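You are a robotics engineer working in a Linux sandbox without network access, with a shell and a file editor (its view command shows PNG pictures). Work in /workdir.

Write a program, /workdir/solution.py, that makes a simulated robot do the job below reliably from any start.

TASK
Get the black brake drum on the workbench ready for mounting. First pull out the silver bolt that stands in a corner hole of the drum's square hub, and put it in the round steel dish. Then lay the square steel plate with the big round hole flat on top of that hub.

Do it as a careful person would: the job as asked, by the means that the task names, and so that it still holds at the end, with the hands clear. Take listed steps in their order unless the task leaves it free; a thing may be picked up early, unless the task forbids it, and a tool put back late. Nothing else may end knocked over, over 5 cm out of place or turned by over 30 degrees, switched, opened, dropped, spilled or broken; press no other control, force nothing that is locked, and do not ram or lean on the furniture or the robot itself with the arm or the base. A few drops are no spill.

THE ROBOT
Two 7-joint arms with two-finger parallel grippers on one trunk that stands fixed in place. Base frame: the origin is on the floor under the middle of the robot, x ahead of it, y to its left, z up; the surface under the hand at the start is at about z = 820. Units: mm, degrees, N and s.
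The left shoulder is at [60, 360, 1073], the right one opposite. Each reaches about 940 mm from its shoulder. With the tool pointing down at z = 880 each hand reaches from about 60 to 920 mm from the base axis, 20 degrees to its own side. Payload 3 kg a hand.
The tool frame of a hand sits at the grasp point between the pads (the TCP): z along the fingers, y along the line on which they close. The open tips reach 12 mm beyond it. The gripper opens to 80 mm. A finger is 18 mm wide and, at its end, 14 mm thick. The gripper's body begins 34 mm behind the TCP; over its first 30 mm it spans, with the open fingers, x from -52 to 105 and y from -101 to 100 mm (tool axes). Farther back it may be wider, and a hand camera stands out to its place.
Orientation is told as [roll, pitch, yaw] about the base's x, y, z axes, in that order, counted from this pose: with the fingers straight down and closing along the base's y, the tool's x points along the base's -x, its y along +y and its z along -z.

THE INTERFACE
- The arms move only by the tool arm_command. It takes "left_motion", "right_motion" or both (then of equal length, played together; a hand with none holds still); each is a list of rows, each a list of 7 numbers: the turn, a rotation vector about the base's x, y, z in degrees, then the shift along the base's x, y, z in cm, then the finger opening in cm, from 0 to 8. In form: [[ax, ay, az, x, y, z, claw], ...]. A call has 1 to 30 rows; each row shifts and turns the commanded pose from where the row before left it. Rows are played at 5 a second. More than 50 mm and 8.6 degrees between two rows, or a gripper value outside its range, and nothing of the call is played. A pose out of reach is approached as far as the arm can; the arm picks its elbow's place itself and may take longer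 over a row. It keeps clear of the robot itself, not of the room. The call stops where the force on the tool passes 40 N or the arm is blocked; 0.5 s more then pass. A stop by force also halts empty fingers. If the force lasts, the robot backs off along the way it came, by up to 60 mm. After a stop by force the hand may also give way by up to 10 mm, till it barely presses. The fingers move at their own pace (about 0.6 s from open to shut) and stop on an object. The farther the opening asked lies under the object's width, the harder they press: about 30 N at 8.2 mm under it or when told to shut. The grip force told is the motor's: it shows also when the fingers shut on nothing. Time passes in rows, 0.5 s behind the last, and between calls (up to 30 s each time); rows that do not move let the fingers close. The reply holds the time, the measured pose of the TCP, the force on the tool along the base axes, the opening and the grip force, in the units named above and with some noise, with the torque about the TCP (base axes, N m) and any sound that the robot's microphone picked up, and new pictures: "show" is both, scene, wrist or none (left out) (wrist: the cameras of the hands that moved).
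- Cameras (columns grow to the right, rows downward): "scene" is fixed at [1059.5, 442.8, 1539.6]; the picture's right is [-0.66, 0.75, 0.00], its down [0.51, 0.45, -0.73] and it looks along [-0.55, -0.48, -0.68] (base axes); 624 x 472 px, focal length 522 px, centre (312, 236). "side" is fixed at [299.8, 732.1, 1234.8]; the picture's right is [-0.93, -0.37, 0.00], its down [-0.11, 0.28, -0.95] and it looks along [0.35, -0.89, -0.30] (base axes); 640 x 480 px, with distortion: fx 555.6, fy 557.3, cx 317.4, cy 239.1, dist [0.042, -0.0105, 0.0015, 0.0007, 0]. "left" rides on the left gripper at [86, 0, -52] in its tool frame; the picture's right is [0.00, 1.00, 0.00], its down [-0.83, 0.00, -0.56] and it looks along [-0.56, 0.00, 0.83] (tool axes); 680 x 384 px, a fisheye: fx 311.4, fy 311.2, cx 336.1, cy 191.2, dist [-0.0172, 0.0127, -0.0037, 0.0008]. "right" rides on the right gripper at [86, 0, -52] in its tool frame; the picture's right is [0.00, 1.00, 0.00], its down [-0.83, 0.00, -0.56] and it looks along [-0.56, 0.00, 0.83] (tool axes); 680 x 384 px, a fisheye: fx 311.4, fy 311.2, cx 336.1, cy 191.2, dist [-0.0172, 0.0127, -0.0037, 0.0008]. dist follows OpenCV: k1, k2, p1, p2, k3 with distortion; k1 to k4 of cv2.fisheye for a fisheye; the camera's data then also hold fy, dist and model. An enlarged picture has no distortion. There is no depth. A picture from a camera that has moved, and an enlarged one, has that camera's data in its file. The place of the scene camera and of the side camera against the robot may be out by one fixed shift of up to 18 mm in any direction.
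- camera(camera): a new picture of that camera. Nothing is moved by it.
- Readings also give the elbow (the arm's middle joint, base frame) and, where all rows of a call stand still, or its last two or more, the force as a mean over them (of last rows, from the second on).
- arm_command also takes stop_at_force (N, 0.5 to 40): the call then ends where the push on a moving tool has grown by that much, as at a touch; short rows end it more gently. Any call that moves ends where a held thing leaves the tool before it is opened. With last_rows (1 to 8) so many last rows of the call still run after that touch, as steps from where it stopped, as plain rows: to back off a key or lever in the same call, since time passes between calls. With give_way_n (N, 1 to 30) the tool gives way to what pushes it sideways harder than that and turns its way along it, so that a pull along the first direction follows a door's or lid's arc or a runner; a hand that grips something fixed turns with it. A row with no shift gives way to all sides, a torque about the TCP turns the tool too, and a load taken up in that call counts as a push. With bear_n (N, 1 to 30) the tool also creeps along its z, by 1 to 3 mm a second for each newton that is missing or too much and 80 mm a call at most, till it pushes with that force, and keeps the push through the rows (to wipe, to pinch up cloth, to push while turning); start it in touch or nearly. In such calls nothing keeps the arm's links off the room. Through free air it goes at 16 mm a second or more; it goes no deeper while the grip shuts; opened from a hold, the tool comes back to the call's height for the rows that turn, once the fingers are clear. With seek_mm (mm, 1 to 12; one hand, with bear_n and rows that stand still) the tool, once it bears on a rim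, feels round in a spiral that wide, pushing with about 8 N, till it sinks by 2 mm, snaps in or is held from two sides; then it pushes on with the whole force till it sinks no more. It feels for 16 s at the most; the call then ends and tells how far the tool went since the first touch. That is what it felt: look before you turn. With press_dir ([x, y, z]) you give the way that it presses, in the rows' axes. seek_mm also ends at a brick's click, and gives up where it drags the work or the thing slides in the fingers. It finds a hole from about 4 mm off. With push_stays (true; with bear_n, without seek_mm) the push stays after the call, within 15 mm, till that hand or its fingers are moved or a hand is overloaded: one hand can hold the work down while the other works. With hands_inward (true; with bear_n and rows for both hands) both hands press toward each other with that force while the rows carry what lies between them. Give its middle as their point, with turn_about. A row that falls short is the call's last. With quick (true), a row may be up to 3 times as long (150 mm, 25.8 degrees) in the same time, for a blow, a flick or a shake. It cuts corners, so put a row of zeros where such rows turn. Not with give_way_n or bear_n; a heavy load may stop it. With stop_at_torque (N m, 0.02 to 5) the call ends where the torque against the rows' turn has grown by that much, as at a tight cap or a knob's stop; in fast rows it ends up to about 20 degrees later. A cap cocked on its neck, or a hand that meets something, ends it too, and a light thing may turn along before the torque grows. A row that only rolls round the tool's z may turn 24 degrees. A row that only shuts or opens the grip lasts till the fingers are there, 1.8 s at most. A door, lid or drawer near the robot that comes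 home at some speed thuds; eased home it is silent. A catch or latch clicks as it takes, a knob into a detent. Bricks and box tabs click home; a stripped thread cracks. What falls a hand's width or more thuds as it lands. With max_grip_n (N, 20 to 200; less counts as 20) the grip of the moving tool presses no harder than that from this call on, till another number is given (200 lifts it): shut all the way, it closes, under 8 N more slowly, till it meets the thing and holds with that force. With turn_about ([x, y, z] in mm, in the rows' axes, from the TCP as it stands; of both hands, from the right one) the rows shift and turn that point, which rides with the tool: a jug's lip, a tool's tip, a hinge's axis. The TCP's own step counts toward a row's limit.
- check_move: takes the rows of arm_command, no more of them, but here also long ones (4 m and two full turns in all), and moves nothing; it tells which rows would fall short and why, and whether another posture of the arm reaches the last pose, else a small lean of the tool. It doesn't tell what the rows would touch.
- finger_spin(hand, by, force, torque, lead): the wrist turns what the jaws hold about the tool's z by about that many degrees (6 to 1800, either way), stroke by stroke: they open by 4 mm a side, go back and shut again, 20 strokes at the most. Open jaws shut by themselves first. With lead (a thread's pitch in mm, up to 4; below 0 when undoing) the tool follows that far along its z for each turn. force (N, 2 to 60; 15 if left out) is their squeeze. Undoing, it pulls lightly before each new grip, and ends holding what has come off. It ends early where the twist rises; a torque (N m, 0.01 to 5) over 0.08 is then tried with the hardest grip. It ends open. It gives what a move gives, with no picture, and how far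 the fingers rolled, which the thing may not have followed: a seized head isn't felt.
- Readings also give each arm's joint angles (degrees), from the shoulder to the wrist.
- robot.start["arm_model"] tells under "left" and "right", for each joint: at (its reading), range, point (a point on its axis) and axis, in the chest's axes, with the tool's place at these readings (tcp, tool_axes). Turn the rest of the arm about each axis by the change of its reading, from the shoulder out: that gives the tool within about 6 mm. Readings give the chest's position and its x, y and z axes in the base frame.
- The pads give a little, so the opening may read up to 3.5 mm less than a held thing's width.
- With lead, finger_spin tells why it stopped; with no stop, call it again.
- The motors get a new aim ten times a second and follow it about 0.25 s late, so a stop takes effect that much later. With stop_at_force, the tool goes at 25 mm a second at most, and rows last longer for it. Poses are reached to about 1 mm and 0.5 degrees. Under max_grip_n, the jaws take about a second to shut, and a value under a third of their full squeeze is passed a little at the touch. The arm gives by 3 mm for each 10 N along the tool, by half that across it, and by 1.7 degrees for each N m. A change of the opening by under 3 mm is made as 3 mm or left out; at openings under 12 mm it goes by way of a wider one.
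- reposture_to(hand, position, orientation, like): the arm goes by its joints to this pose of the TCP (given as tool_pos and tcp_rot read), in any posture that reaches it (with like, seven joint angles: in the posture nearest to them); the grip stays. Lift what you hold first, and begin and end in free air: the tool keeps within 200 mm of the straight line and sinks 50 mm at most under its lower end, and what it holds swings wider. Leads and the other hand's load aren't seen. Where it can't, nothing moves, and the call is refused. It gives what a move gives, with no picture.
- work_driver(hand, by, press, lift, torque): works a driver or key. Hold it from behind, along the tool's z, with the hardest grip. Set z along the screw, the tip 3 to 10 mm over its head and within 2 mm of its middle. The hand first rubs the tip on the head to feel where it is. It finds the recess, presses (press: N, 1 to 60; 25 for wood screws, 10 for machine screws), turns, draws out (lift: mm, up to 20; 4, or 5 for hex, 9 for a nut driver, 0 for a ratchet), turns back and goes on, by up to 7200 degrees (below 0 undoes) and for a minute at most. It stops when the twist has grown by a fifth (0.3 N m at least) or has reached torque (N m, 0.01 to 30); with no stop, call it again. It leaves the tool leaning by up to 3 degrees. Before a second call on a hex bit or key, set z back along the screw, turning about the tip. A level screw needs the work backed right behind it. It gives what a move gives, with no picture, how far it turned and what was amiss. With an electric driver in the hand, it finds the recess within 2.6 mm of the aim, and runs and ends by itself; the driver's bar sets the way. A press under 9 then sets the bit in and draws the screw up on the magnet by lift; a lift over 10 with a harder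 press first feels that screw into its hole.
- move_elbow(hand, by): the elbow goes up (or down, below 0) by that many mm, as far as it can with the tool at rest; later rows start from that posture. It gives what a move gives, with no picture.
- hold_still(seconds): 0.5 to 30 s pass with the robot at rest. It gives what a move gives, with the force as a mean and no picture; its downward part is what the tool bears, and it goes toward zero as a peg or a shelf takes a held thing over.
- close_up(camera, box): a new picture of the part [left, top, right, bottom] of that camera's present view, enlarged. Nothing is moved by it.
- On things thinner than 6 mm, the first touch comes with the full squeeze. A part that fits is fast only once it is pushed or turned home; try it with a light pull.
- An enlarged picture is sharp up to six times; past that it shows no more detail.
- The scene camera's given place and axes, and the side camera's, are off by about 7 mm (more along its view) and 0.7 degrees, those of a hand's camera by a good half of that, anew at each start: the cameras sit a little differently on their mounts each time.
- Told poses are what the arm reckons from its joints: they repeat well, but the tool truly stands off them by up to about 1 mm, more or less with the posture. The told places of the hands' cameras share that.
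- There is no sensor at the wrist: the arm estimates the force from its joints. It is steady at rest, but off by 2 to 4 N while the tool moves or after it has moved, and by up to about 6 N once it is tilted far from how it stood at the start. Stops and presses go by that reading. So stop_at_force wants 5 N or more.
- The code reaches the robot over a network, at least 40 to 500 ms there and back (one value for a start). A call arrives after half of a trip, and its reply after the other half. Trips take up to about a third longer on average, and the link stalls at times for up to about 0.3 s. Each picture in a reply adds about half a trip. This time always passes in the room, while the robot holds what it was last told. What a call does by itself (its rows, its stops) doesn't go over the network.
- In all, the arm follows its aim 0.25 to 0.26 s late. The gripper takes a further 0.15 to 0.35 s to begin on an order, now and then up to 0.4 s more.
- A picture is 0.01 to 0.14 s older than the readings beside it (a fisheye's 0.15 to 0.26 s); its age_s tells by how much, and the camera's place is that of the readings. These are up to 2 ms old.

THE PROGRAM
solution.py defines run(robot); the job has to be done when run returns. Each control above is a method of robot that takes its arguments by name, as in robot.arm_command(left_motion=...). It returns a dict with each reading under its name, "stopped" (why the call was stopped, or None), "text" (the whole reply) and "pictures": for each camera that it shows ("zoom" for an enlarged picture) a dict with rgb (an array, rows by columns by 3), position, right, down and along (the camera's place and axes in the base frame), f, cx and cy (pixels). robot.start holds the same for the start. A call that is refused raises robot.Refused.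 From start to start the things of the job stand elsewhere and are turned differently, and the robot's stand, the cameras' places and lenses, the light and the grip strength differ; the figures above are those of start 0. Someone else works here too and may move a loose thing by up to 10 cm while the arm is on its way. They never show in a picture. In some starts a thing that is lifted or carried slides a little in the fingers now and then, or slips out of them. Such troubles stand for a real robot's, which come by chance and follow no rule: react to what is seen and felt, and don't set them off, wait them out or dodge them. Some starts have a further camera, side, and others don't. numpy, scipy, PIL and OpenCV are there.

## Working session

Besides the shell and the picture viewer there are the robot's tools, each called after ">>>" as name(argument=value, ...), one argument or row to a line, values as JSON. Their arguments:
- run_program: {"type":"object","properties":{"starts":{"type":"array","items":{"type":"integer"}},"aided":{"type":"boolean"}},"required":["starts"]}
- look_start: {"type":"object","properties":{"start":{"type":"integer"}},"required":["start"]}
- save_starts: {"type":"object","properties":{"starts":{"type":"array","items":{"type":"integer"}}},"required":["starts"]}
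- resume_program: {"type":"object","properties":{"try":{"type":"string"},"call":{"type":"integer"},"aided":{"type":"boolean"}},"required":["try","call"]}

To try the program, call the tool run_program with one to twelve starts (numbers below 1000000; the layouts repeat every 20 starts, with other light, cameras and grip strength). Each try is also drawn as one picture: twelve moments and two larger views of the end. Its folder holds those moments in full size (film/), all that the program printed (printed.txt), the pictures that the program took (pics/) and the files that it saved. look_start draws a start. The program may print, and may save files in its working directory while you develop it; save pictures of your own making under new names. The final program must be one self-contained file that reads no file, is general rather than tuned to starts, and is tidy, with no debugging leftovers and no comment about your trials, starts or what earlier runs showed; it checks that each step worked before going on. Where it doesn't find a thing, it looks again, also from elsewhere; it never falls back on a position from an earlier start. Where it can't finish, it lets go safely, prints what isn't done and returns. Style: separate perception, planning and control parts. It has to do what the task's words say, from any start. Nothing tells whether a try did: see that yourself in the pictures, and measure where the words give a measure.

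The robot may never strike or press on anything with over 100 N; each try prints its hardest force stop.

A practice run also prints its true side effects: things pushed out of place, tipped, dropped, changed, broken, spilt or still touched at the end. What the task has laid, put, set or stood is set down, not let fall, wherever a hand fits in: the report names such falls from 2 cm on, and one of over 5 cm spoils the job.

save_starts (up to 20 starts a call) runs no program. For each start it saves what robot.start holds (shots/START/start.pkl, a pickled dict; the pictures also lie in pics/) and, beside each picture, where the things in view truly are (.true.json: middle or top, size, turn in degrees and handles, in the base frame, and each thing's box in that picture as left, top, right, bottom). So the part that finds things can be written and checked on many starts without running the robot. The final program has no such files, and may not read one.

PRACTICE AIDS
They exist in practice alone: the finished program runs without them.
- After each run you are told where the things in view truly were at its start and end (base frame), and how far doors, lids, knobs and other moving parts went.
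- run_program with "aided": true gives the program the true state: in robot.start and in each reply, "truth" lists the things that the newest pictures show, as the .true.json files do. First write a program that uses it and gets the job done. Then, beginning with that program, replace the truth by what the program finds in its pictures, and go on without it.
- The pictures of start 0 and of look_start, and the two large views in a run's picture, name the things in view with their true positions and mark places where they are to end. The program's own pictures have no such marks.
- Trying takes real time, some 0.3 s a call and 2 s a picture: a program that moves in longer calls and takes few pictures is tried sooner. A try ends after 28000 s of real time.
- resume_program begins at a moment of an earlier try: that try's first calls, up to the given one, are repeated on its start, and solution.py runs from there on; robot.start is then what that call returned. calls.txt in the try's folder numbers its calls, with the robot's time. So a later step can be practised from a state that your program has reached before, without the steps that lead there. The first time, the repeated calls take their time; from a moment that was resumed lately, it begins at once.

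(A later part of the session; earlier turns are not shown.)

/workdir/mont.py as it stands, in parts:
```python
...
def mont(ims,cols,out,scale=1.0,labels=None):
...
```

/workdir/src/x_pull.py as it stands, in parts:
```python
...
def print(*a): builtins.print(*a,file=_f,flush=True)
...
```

```bash
cd /workdir; cat src/d_ctl.py; cat src/x_aided.py; cat geo.py tab.py mont.py
```

```text
# ======================================================================================
# Control
# ======================================================================================

FAST, CARRY, SLOW, CREEP = 45.0, 26.0, 12.0, 2.0    # longest row, in mm
ROW_TURN, ROW_LIMIT = 8.0, 28
TOUCH_FORCE = 6.0


def row_between(a, b, opening):
    spin = Rotation.from_matrix(b.axes @ a.axes.T).as_rotvec(degrees=True)
    return [float(value) for value in (*spin, *(b.pos - a.pos) / 10, opening / 10)]


def rows_through(poses, opening):
    return [row_between(a, b, opening) for a, b in zip(poses, poses[1:])]


class Arm:
    """Moves one arm. Rows count from the commanded pose, so that pose is tracked here as `aim`."""

    def __init__(self, robot, side):
        self.robot, self.side = robot, side
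        self.reach = Reach(side, robot.start)
        self.reading = robot.start
        self.aim = Pose(np.zeros(3), 0.0)
        self.aim = self.pose
        self.opening = float(np.clip(round(self.width), 0, 80))

    @property
    def axes(self):
        return turn("xyz", self.reading[self.side + "_tcp_rot"]) @ TOOL_DOWN

    @property
    def pos(self):
        return np.array(self.reading[self.side + "_tool_pos"], float)

    def to_base(self, points):
        return self.pos + np.asarray(points) @ self.axes.T

    @property
    def pose(self):
        _, tilt, yaw = self.reading[self.side + "_tcp_rot"]
        return Pose(self.pos, self.aim.yaw + wrap(yaw - self.aim.yaw), tilt)

    @property
    def width(self):
        return float(self.reading[self.side + "_width"])

    @property
    def force(self):
        return np.array(self.reading[self.side + "_wrist_force"], float)

    def can_pass(self, waypoints):
        """Asks the robot whether the tool can go through the waypoints from where it is."""
        poses = [self.aim]
        for goal in waypoints:
            start = poses[-1]
            count = int(abs(goal.yaw - start.yaw) / 60) + 1
            poses += [start.towards(goal, (k + 1) / count) for k in range(count)]
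        try:
            reply = self.robot.check_move(**{self.side + "_motion": rows_through(poses, self.opening)})
        except self.robot.Refused:
            return False
        return "would fall short" not in reply["text"]

    def play(self, poses, **options):
        """Plays one call through the poses, and tells why it was stopped, if it was."""
        rows = rows_through([self.aim, *poses], self.opening)
        self.reading = self.robot.arm_command(**{self.side + "_motion": rows}, **options)
        stopped = self.reading["stopped"]
        if stopped:
            self.aim = min([self.aim, *poses], key=lambda pose: np.linalg.norm(pose.pos - self.pos)
                           + abs(wrap(pose.yaw - self.reading[self.side + "_tcp_rot"][2])))
            self.aim = self.pose
        else:
            self.aim = poses[-1]
        return stopped

    def move(self, waypoints, pace=FAST):
        """Goes through the waypoints, easing in and out of each leg."""
        for goal in waypoints:
            start = self.aim
            angle = np.hypot(goal.yaw - start.yaw, goal.tilt - start.tilt)
            length = 1.5 * max(np.linalg.norm(goal.pos - start.pos) / pace, angle / min(ROW_TURN, pace / 4))
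            calls = int(np.ceil(length / ROW_LIMIT)) if length > 0.05 else 0
            for call in range(calls):
                time = np.linspace(0, 1, int(np.ceil(length / calls)) + 1)[1:]
                stopped = self.play([start.towards(goal, (call + s) / calls) for s in time * time * (3 - 2 * time)])
                if stopped:
                    raise Trouble(f"the {self.side} arm was stopped ({stopped})")
            miss = np.linalg.norm(self.pos - goal.pos)
            if miss > 8:
                self.aim = self.pose
                raise Trouble(f"the {self.side} arm fell short by {miss:.0f} mm")

    def settle(self, goal, tolerance=0.7):
        """Goes to a pose nearby, and trims away what the arm misses it by."""
        self.move([goal], SLOW)
        for _ in range(3):
            miss = goal.pos - self.pos
            if np.linalg.norm(miss) < tolerance:
                break
            self.play([self.aim.shifted(0.7 * miss)])

    def feel_down(self, z, force=TOUCH_FORCE):
        """Lowers the tool gently until it touches something or the TCP is at height z; tells whether it touched."""
        while self.aim.pos[2] - z > 0.1:
            start = self.aim
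            goal = start.at_height(max(z, start.pos[2] - CREEP * ROW_LIMIT))
            count = int(np.ceil((start.pos[2] - goal.pos[2]) / CREEP))
            if self.play([start.towards(goal, (k + 1) / count) for k in range(count)], stop_at_force=force):
                return True
        return False

    def grip(self, opening):
        self.opening = opening
        self.play([self.aim])

    def pause(self, seconds=0.5):
        self.reading = self.robot.hold_still(seconds=seconds)


import pickle,builtins
_f=open('dbg.txt','w')
def print(*a): builtins.print(*a,file=_f,flush=True)
def brief(t): return [t.get(k) for k in('centre','yaw','tilt')]
class Aided:
    def __init__(s,robot):
        s.robot=robot; s.arms={k:Arm(robot,k) for k in SIDES}; s.world=World(); s.log=[]; s.T={}
        s.note(robot.start)
    def note(s,r):
        T=r['truth']; T=T['things'] if isinstance(T,dict) else T
        s.small=[t for t in T if t['name'] in('nut','washer')] or getattr(s,'small',[])
        for t in T:
            for key in ('drum','dish','plate','silver'):
                if key in t['name']:
                    old=s.T.get(key)
                    if old and key in('drum','dish') and span(old['centre'],t['centre'])>3: print('MOVED',key,old['centre'],t['centre'])
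                    s.T[key]=t
                    if key!='silver': setattr(s.world,key,Place(np.array([*t['centre'][:2],t['foot_top_z'][0]]),turn('z',t['yaw'])))
        return T
    def shot(s,cam,tag,box=None):
        r=s.robot.camera(camera=cam) if box is None else s.robot.close_up(camera=cam,box=box)
        T=s.note(r); a=s.arms.get(cam)
        s.log.append(dict(tag=tag,cam=cam,pic=list(r['pictures'].values())[0],truth=T,tool=(a.pos,a.axes,a.width) if a else None))
    def say(s,a,tag): print('%5.0f'%a.reading['time'],tag,a.side,a.pos,np.round([a.pose.yaw,a.pose.tilt]),'Fz',a.force[2],'w',a.width)
    def first(s,a,plans,path,n=12):
        for i,p in enumerate(plans[:n]):
            if a.can_pass(path(p)):
                if i: print('  plan rank',i)
                return p
        raise Trouble('no plan of %d'%len(plans))
    def take(s,side):
        o=s.arms['left' if side=='right' else 'right']
        o.move(route(s.world,o.aim,o.reach.rest())); return s.arms[side]
    def look(s,a,target,tag,winding=0,pace=FAST,height=110):
        p=s.first(a,look_poses(a.reach,s.world,target,winding,height),lambda p:route(s.world,a.aim,p))
        a.move(route(s.world,a.aim,p),pace); s.shot(a.side,tag)
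    def bolt(s):
        w=s.world
        side=min(SIDES,key=lambda k:max(span(s.arms[k].reach.shoulder,w.drum.pos)+30,span(s.arms[k].reach.shoulder,w.dish.pos)))
        a=s.take(side)
        for wd in (45,-45,0): s.look(a,w.drum.above(HUB_TOP),'hub',wd)
        a.grip(BOLT_OPENING)
        for k in range(3):
            head=np.array([*s.T['silver']['centre'][:2],960.])
            g=s.first(a,bolt_grasps(a.reach,w,head),lambda p:route(w,a.aim,p.raised(HOVER))+[p])
            a.move(route(w,a.aim,g.raised(HOVER))); s.shot(side,'hub_near')
            if span(head,s.T['silver']['centre'])<3: break
        a.move([g.raised(15)],SLOW); t=a.feel_down(g.pos[2]); a.settle(g); a.grip(0); s.say(a,'bolt grip %s'%t)
        held=Place(head-BOLT_LENGTH*UP).seen_from(a)
        a.move([g.raised(HOVER)],SLOW); s.shot(side,'bolt_held'); s.say(a,'lifted %s'%brief(s.T['silver']))
        s.look(a,w.dish.above(DISH_FLOOR),'dish',0,CARRY,120)
        for k in range(3):
            d0=w.dish.pos
            parts=np.array([t['centre'] for t in s.small])
            room=lambda P: np.minimum(span(P[...,None,:],parts).min(-1)-11,DISH_FLOOR_RADIUS-span(P,w.dish.pos))
            p=s.first(a,bolt_layings(a.reach,w,held,room),lambda p:route(w,a.aim,p.raised(HOVER),gap=15)+[p])
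            a.move(route(w,a.aim,p.raised(HOVER),gap=15),CARRY); s.shot(side,'dish_near')
            if span(d0,w.dish.pos)<3: break
        a.move([p.raised(14)],SLOW); t=a.feel_down(p.pos[2]-3); s.say(a,'bolt down %s plan z %.1f lean %.0f'%(t,p.pos[2],held.carried_by(p).lean))
        s.shot(side,'bolt_down'); print('   before',brief(s.T['silver']))
        a.grip(BOLT_RELEASE); a.move([p.raised(HOVER)],SLOW); s.look(a,w.dish.above(DISH_FLOOR),'dish_after',0,FAST,120); print('   after',brief(s.T['silver']),'plan',held.carried_by(p).pos.round())
    def plate(s):
        w=s.world; reaches=[a.reach for a in s.arms.values()]
        for k in range(6):
            s.shot('scene','scene')
            opts=[(c,(r.side,'direct',p)) for r in reaches for c,p in direct_transfers(r,w,w.plate)]
            if not opts or min(o[0] for o in opts)>3.5:
                spots=[(0,w.plate.pos*(1-u-v)+w.dish.pos*u+w.drum.pos*v) for u in np.arange(0,1,.1) for v in np.arange(0,1-u,.1)]
                spots=[p for p in spots if span(p[1],w.drum.pos)>240 and span(p[1],w.dish.pos)>190]
                opts+=[(c+3,(r.side,'relay',p)) for r in reaches for c,p in relay_transfers(r,reaches,w,spots)]
            print('best cost %.1f'%min(o[0] for o in opts))
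            plans=ranked(opts); side=plans[0][0]; a=s.take(side); p0=w.plate.pos
            a.grip(80)
            for wd in (45,-45): s.look(a,w.plate.above(10),'plate',wd)
            if span(p0,w.plate.pos)>3: print('MOVED plate',p0,w.plate.pos); continue
            a.grip(0)
            def path(p):
                g,l=p[2]; return route(w,a.aim,g.raised(HOVER))+[g,g.raised(HOVER)]+route(w,g.raised(HOVER),l.raised(HOVER))+[l]
            _,kind,(g,l)=s.first(a,[p for p in plans if p[0]==side],path)
            a.move(route(w,a.aim,g.raised(HOVER))); s.shot(side,'plate_near')
            if span(p0,w.plate.pos)>3: print('MOVED plate late',p0,w.plate.pos); continue
            a.move([g.raised(14)],SLOW); t=a.feel_down(g.pos[2]-8); s.say(a,'%s touch %s tip %.1f'%(kind,t,a.pos[2]-g.tip_drop))
            g=g.at_height(a.pos[2]-0.6+PLATE_THICK-spread_depth(g.tilt)); a.settle(g); a.grip(SPREAD); s.shot(side,'plate_gripped')
            held=w.plate.seen_from(a)
            load=[held.to_base(box_points((-52,0,52),(-56,0,56),(0,)))]
            a.move([g.raised(HOVER)],SLOW); s.shot(side,'plate_held'); s.say(a,'lifted %s'%[s.T['plate'][k] for k in('centre','yaw','tilt')])
            if kind=='direct':
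                l=min(hub_layings(a.reach,w,held,g),key=lambda o:o[0]+abs(o[1].yaw-l.yaw))[1]
                a.move(route(w,a.aim,l.raised(OVER_BOSS),load,15),CARRY); s.shot(side,'over_hub'); s.say(a,'over %s %s'%([s.T['plate'][k] for k in('centre','yaw','tilt')],w.drum.pos))
                l=l.shifted([*(w.drum.pos-np.array(s.T['plate']['centre']))[:2],0]); a.settle(l.raised(6))
                t=a.feel_down(l.pos[2]-10,8); s.say(a,'down %s tip %.1f'%(t,a.pos[2]-l.tip_drop))
            else:
                a.move(route(w,a.aim,l.raised(HOVER),load),CARRY); a.move([l.raised(10)],SLOW); t=a.feel_down(l.pos[2]-5); s.say(a,'down %s'%t)
            a.grip(0); a.move([l.raised(HOVER)],SLOW); a.grip(80)
            s.look(a,w.drum.above(HUB_TOP) if kind=='direct' else l.pos,'plate_after'); print('   after',[s.T['plate'][k] for k in('centre','yaw','tilt','foot_top_z')],w.drum.pos,w.drum.yaw)
            if kind=='direct': return
def run(robot):
    s=Aided(robot)
    try:
        for f in (s.bolt,s.plate):
            try: f()
            except Trouble as e:
                print('TROUBLE',f.__name__,e)
                for a in s.arms.values(): s.say(a,'at')
                a.pause(2); s.shot('scene','trouble'); print(brief(s.T['silver']),brief(s.T['plate']))
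                for a in s.arms.values(): s.shot(a.side,'trouble'); a.move([a.aim.raised(60)]); a.move(route(s.world,a.aim,a.reach.rest()))
                s.shot('scene','trouble2')
    finally: pickle.dump(s.log,open('log.pkl','wb'))
import numpy as np, cv2, pickle
def project(p,X):
    X=np.asarray(X,float); d=X-np.asarray(p['position'])
    x=d@np.asarray(p['right']);y=d@np.asarray(p['down']);z=d@np.asarray(p['along'])
    fy=p.get('fy',p['f']); m=p.get('model')
    if m=='fisheye':
        r=np.hypot(x,y)+1e-9; t=np.arctan2(r,z); k=p['dist']
        td=t*(1+k[0]*t**2+k[1]*t**4+k[2]*t**6+k[3]*t**8)
        u,v=td*x/r,td*y/r
    else:
        u,v=x/z,y/z
        if m=='radial':
            k1,k2,p1,p2,k3=p['dist']; r2=u*u+v*v; g=1+k1*r2+k2*r2*r2+k3*r2**3
            u,v=u*g+2*p1*u*v+p2*(r2+2*u*u),v*g+p1*(r2+2*v*v)+2*p2*u*v
    return np.stack([p['cx']+p['f']*u,p['cy']+fy*v],-1)
def rect(p,c,z,half,res,yaw=0):
    g=np.arange(-half,half+1e-6,res); a,b=np.meshgrid(g,g)
    cs,sn=np.cos(np.radians(yaw)),np.sin(np.radians(yaw))
    X=np.stack([c[0]+cs*a-sn*b,c[1]+sn*a+cs*b,np.full_like(a,z)],-1)
    uv=project(p,X).astype(np.float32)
    return cv2.remap(p['rgb'],uv[...,0],uv[...,1],cv2.INTER_LINEAR)[...,::-1].copy()
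import pickle,json,glob,sys
import numpy as np
def truth(i):
    d={}
    for f in glob.glob(f'shots/{i}/pics/*.true.json'):
        for t in json.load(open(f))['things']:
            d[(t['name'],tuple(t['centre']))]=t
    return list(d.values())
if __name__=='__main__':
  for i in range(20):
    s=pickle.load(open(f'shots/{i}/start.pkl','rb'))
    print('==',i,list(s['pictures']),s['left_tool_pos'],s['right_tool_pos'],s['left_tcp_rot'],s['chest position'],s['pictures']['scene']['position'],s['pictures']['scene']['f'],s['pictures']['scene']['rgb'].shape,s['pictures']['left']['rgb'].shape,s['pictures']['left']['f'])
    for t in truth(i):
        if t['name'] in('nut','washer'): continue
        print('   ',t['name'][-8:],t['centre'],t.get('size'),t.get('yaw'),t.get('foot_top_z'))
    print('    small',[t['name'][0] for t in truth(i) if t['name'] in('nut','washer')])
import cv2,numpy as np,sys
def mont(ims,cols,out,scale=1.0,labels=None):
    h=max(i.shape[0] for i in ims);w=max(i.shape[1] for i in ims)
    rows=(len(ims)+cols-1)//cols
    M=np.zeros((rows*h,cols*w,3),np.uint8)
    for k,i in enumerate(ims):
        if i.ndim==2: i=cv2.cvtColor(i,cv2.COLOR_GRAY2BGR)
        i=i.copy()
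        if labels: cv2.putText(i,str(labels[k]),(4,16),0,0.55,(0,255,255),2)
        M[k//cols*h:k//cols*h+i.shape[0],k%cols*w:k%cols*w+i.shape[1]]=i
    if scale!=1: M=cv2.resize(M,None,fx=scale,fy=scale,interpolation=cv2.INTER_AREA if scale<1 else cv2.INTER_CUBIC)
    cv2.imwrite(out,M)
if __name__=='__main__':
    mont([cv2.imread(f) for f in sys.argv[4:]],int(sys.argv[2]),sys.argv[1],float(sys.argv[3]),[f.split('/')[-1][:-4] for f in sys.argv[4:]])
```

```bash
cd /workdir; python3 mont.py v/m.png 2 1.0 shots/0/pics/000_scene.png shots/8/pics/000_scene.png shots/21/pics/000_scene.png shots/35/pics/000_scene.png; ls shots/0/pics; cat shots/0/pics/000_scene.true.json | head -c 1800; ls runs
```

```text
000_left.json
000_left.png
000_left.true.json
000_right.json
000_right.png
000_right.true.json
000_scene.json
000_scene.png
000_scene.true.json
000_side.json
000_side.png
000_side.true.json
{"time_s": 0.0, "things": [{"name": "silver flange bolt", "centre": [743.0, 17.0, 939.0], "size": [21.0, 21.0, 41.0], "yaw": -135.0, "tilt": 0, "foot_top_z": [919.0, 960.0], "box": [227, 280, 242, 295]}, {"name": "steel parts dish", "centre": [587.0, -180.0, 841.0], "size": [150.0, 146.0, 42.0], "yaw": -91.0, "tilt": 0, "foot_top_z": [820.0, 862.0], "box": [188, 197, 267, 257]}, {"name": "steel setting plate", "centre": [706.0, 215.0, 825.0], "size": [104.0, 112.0, 10.0], "yaw": -34.0, "tilt": 0, "foot_top_z": [820.0, 830.0], "box": [309, 358, 395, 440]}, {"name": "right brake drum", "centre": [792.0, 14.0, 888.0], "size": [249.0, 249.0, 137.0], "yaw": -135.0, "tilt": 0, "foot_top_z": [820.0, 957.0], "box": [122, 261, 295, 420]}, {"name": "nut", "centre": [560.0, -197.0, 838.0], "size": [19.0, 16.0, 8.0], "yaw": -56.0, "tilt": 0, "foot_top_z": [834.0, 842.0], "box": [228, 216, 238, 225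]}, {"name": "washer", "centre": [610.0, -212.0, 835.0], "size": [24.0, 24.0, 3.0], "yaw": -96.0, "tilt": 0, "foot_top_z": [834.0, 837.0], "box": [203, 226, 215, 235]}, {"name": "nut", "centre": [599.0, -181.0, 838.0], "size": [19.0, 16.0, 8.0], "yaw": -26.0, "tilt": 0, "foot_top_z": [834.0, 842.0], "box": [219, 229, 229, 238]}, {"name": "nut", "centre": [570.0, -153.0, 838.0], "size": [19.0, 16.0, 8.0], "yaw": -86.0, "tilt": 0, "foot_top_z": [834.0, 842.0], "box": [240, 228, 250, 237]}, {"name": "washer", "centre": [618.0, -155.0, 835.0], "size": [24.0, 24.0, 3.0], "yaw": -96.0, "tilt": 0, "foot_top_z": [834.0, 837.0], "box": [220, 241, 232, 249]}, {"name": "crumpled paper ball", "centre": [742.0, -391.0, 846.0], "size": [51.0, 50.0, 52.0], "yaw": -135.0, "tilt": 0, "foot_top_z": [820.0, 872.0], "box": [83, 207, 110, 234]}]}002_start0
003_start0
004_start0
005_start0
006_start0
006_start8
007_start1
007_start11
007_start15
007_start18
007_start3
007_start6
007_start7
007_start8
008_start6
009_start1
009_start10
009_start11
009_start18
009_start2
009_start6
```

View /workdir/v/m.png

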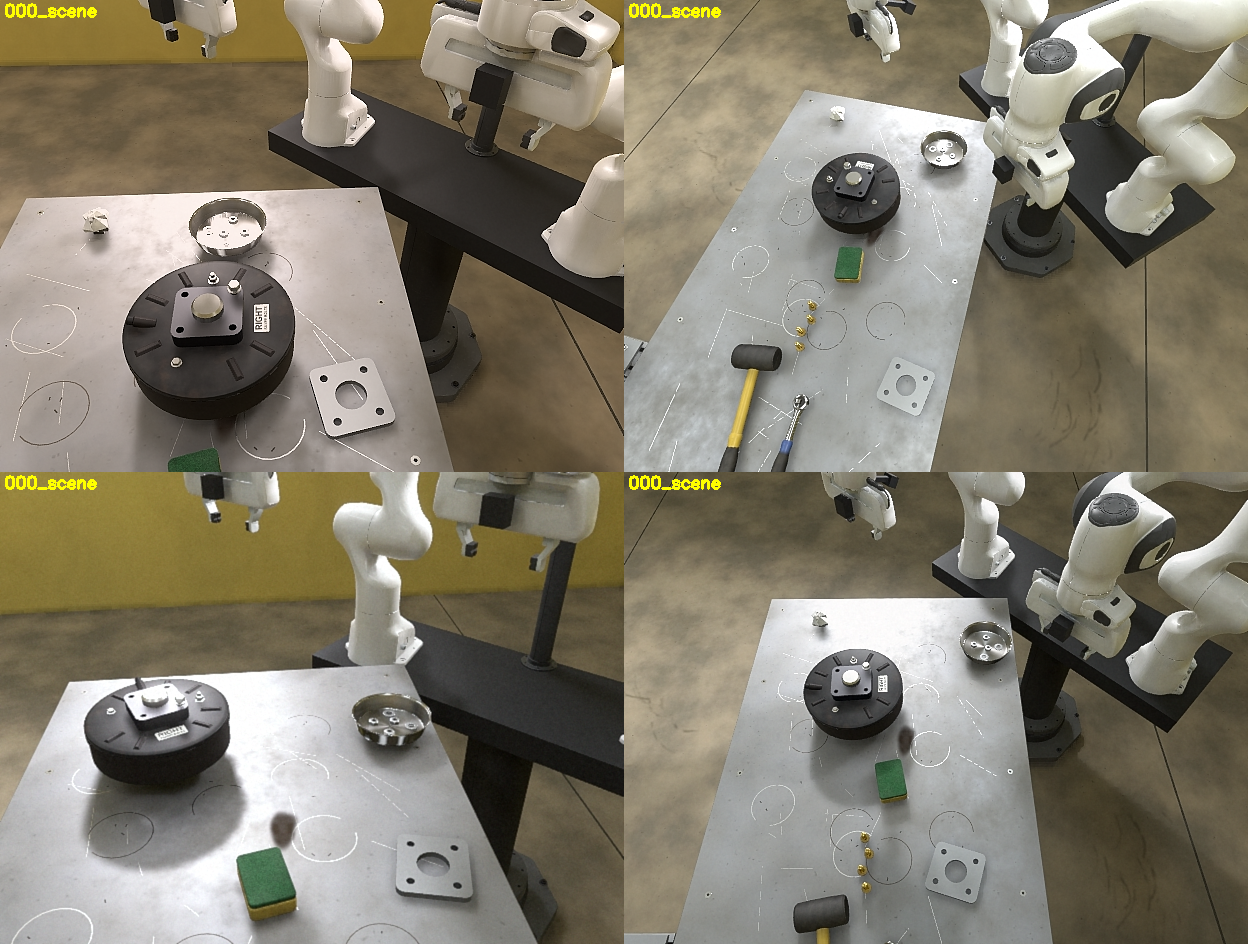

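```bash
cd /workdir; cat > ds.py <<'E'
import pickle,glob
def load(run): return pickle.load(open(f'runs/{run}/log.pkl','rb'))
E
python3 - <<'E'
import pickle,glob,cv2
from mont import mont
from ds import load
for r in sorted(glob.glob('runs/*/log.pkl')):
    L=pickle.load(open(r,'rb')); print(r,[e['tag'] for e in L] if isinstance(L,list) and L and isinstance(L[0],dict) and 'tag' in L[0] else type(L))
L=load('007_start3')
E=[e for e in L if e['cam']!='scene']
mont([e['pic']['rgb'][...,::-1] for e in E],3,'v/m.png',0.8,[e['tag'] for e in E])
E
```

```text
runs/002_start0/log.pkl <class 'list'>
runs/004_start0/log.pkl <class 'list'>
runs/005_start0/log.pkl <class 'list'>
runs/006_start0/log.pkl ['hub', 'hub', 'hub', 'hub_near', 'bolt_held', 'dish', 'dish_near', 'bolt_down', 'dish_after', 'scene', 'plate', 'plate', 'plate_near', 'plate_gripped', 'plate_held', 'over_hub', 'plate_after']
runs/006_start8/log.pkl <class 'list'>
runs/007_start1/log.pkl ['hub', 'hub', 'hub', 'hub_near', 'trouble', 'trouble', 'trouble', 'trouble2', 'scene', 'plate', 'plate', 'plate_near', 'plate_gripped', 'plate_held', 'over_hub', 'trouble', 'trouble', 'trouble']
runs/007_start11/log.pkl ['hub', 'hub', 'hub', 'hub_near', 'trouble', 'trouble']
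runs/007_start15/log.pkl ['hub', 'hub', 'hub', 'hub_near', 'bolt_held', 'dish', 'dish_near', 'bolt_down', 'dish_after', 'scene', 'plate', 'plate', 'trouble', 'trouble', 'trouble', 'trouble2']
runs/007_start18/log.pkl ['hub', 'hub', 'hub', 'hub_near', 'trouble', 'trouble', 'trouble', 'trouble2', 'scene', 'plate', 'plate', 'plate_near', 'plate_gripped', 'plate_held', 'plate_after', 'scene', 'plate', 'plate', 'plate_near', 'plate_gripped', 'plate_held', 'over_hub', 'trouble', 'trouble', 'trouble']
runs/007_start3/log.pkl ['hub', 'hub', 'hub', 'hub_near', 'bolt_held', 'dish', 'dish_near', 'bolt_down', 'dish_after', 'scene', 'plate', 'plate', 'plate_near', 'plate_gripped', 'plate_held', 'over_hub', 'plate_after']
runs/007_start6/log.pkl ['hub', 'hub', 'hub', 'hub_near', 'trouble', 'trouble']
runs/007_start7/log.pkl ['hub', 'hub', 'hub', 'hub_near', 'bolt_held', 'dish', 'dish_near', 'bolt_down', 'dish_after', 'scene', 'plate', 'plate', 'plate_near', 'plate_gripped', 'plate_held', 'over_hub', 'plate_after']
runs/007_start8/log.pkl ['hub', 'hub', 'hub', 'hub_near', 'bolt_held', 'dish', 'dish_near', 'bolt_down', 'dish_after', 'scene']
runs/009_start1/log.pkl ['hub', 'hub_near', 'g', 'g', 'g', 'g', 'g']
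runs/009_start10/log.pkl ['hub', 'hub_near', 'g', 'g', 'g']
runs/009_start11/log.pkl ['hub', 'hub_near', 'g', 'g', 'g', 'g']
runs/009_start18/log.pkl ['hub', 'hub_near', 'g', 'g', 'g', 'g', 'g']
runs/009_start2/log.pkl ['hub', 'hub_near', 'g', 'g', 'g', 'g', 'g']
runs/009_start6/log.pkl ['hub', 'hub_near', 'g', 'g', 'g']
```

View /workdir/v/m.png

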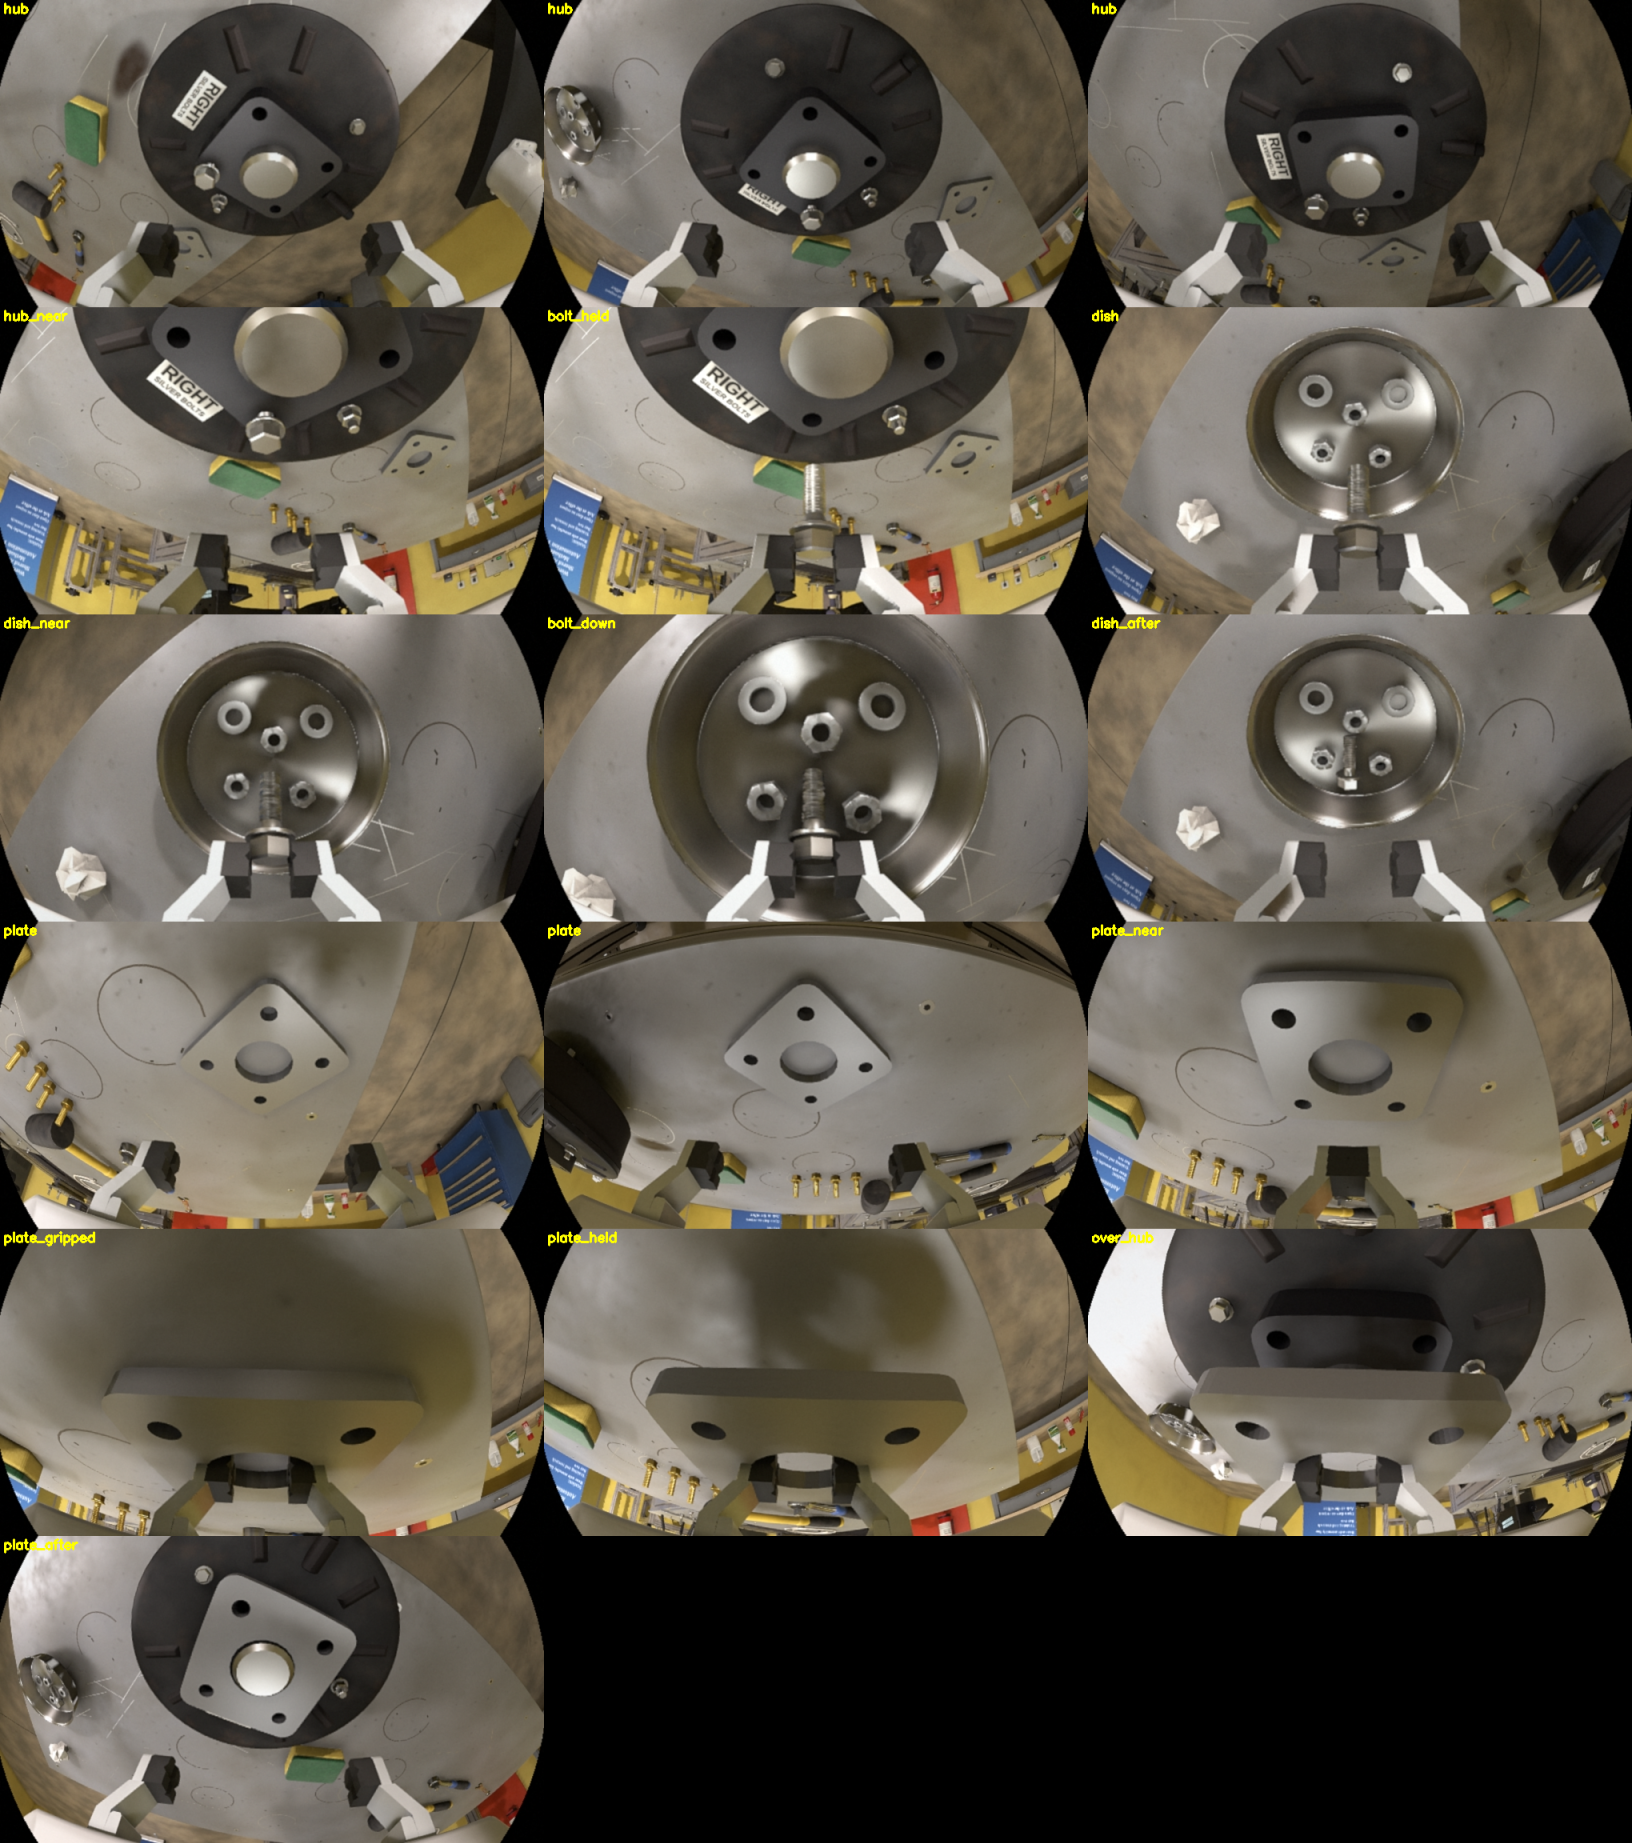

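```bash
cd /workdir; python3 - <<'E'
import pickle,numpy as np
s=pickle.load(open('shots/0/start.pkl','rb'))
print([k for k in s])
for c,p in s['pictures'].items(): print(c,{k:(v.shape if k=='rgb' else v) for k,v in p.items()})
from ds import load
L=load('007_start3'); e=L[0]; print({k:(v.shape if k=='rgb' else v) for k,v in e['pic'].items()}, e['tool'])
print(s['arm_model']['left'])
E
```

```text
['stopped', 'text', 'time', 'left_tool_pos', 'left_tcp_rot', 'left_wrist_force', 'left_ft_torque', 'left_width', 'left_grip_force', 'left_joint angles', 'left_elbow', 'right_tool_pos', 'right_tcp_rot', 'right_wrist_force', 'right_ft_torque', 'right_width', 'right_grip_force', 'right_joint angles', 'right_elbow', 'chest position', 'chest axes', 'pictures', 'arm_model']
scene {'position': array([1059.5,  442.8, 1539.6]), 'right': array([-0.658,  0.753,  0.   ]), 'down': array([ 0.5123,  0.4477, -0.7329]), 'along': array([-0.5519, -0.4822, -0.6804]), 'f': 522.1, 'cx': 312.0, 'cy': 236.0, 'age_s': 0.098, 'rgb': (472, 624, 3)}
right {'position': array([ 468. , -262.5, 1233.3]), 'right': array([-0.0013,  1.    ,  0.002 ]), 'down': array([ 8.263e-01, -1.000e-04,  5.631e-01]), 'along': array([ 0.5631,  0.0024, -0.8263]), 'f': 311.4, 'cx': 336.1, 'cy': 191.2, 'fy': 311.2, 'dist': array([-0.0172,  0.0127, -0.0037,  0.0008]), 'model': 'fisheye', 'age_s': 0.194, 'rgb': (384, 680, 3)}
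left {'position': array([ 417.2,  238.7, 1259.9]), 'right': array([-0.0011,  1.    ,  0.002 ]), 'down': array([ 8.262e-01, -2.000e-04,  5.633e-01]), 'along': array([ 0.5633,  0.0022, -0.8263]), 'f': 311.4, 'cx': 336.1, 'cy': 191.2, 'fy': 311.2, 'dist': array([-0.0172,  0.0127, -0.0037,  0.0008]), 'model': 'fisheye', 'age_s': 0.201, 'rgb': (384, 680, 3)}
side {'position': array([ 299.8,  732.1, 1234.8]), 'right': array([-0.9308, -0.3656,  0.    ]), 'down': array([-0.1093,  0.2783, -0.9542]), 'along': array([ 0.3489, -0.8882, -0.299 ]), 'f': 555.6, 'cx': 317.4, 'cy': 239.1, 'fy': 557.3, 'dist': array([ 0.042 , -0.0105,  0.0015,  0.0007,  0.    ]), 'model': 'radial', 'age_s': 0.121, 'rgb': (480, 640, 3)}
{'position': array([ 658.1,  -19.9, 1103.2]), 'right': array([-0.9901,  0.1398, -0.0041]), 'down': array([0.1135, 0.82  , 0.5609]), 'along': array([ 0.0818,  0.555 , -0.8278]), 'f': 311.4, 'cx': 336.1, 'cy': 191.2, 'fy': 311.2, 'dist': array([-0.0172,  0.0127, -0.0037,  0.0008]), 'model': 'fisheye', 'age_s': 0.221, 'rgb': (384, 680, 3)} (array([ 670. ,   65.7, 1051.9]), array([[-0.13917289, -0.99026288,  0.00321378],
       [-0.99026656,  0.13916622, -0.00221414],
       [ 0.00174533, -0.00349065, -0.99999238]]), 80.1)
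{'at': [7.2, -18.48, 6.78, 117.87, 2.19, 80.48, 13.26], 'range': [[-164.0, 164.0], [-99.0, 99.0], [-164.0, 164.0], [6.0, 174.0], [-164.0, 164.0], [-33.0, 179.0], [-209.0, 119.0]], 'point': [[60.0, 360.0, 0.0], [60.0, 360.0, 0.0], [-39.4, 372.6, 299.7], [36.5, 353.2, 325.7], [417.6, 260.0, 343.6], [417.6, 260.0, 343.6], [503.3, 239.8, 236.6]], 'axis': [[0.0, 0.0, -1.0], [0.1253, 0.9921, 0.0], [0.3145, -0.0397, -0.9484], [0.2355, 0.9712, 0.0374], [-0.9599, 0.2264, 0.1651], [0.2295, 0.9733, -0.0002], [-0.0001, 0.0002, 1.0]], 'slides': [False, False, False, False, False, False, False], 'tcp': [503.3, 239.8, 136.6], 'tool_axes': [[-1.0, 0.0001, -0.0001], [0.0001, 1.0, -0.0002], [0.0001, -0.0002, -1.0]]}
```

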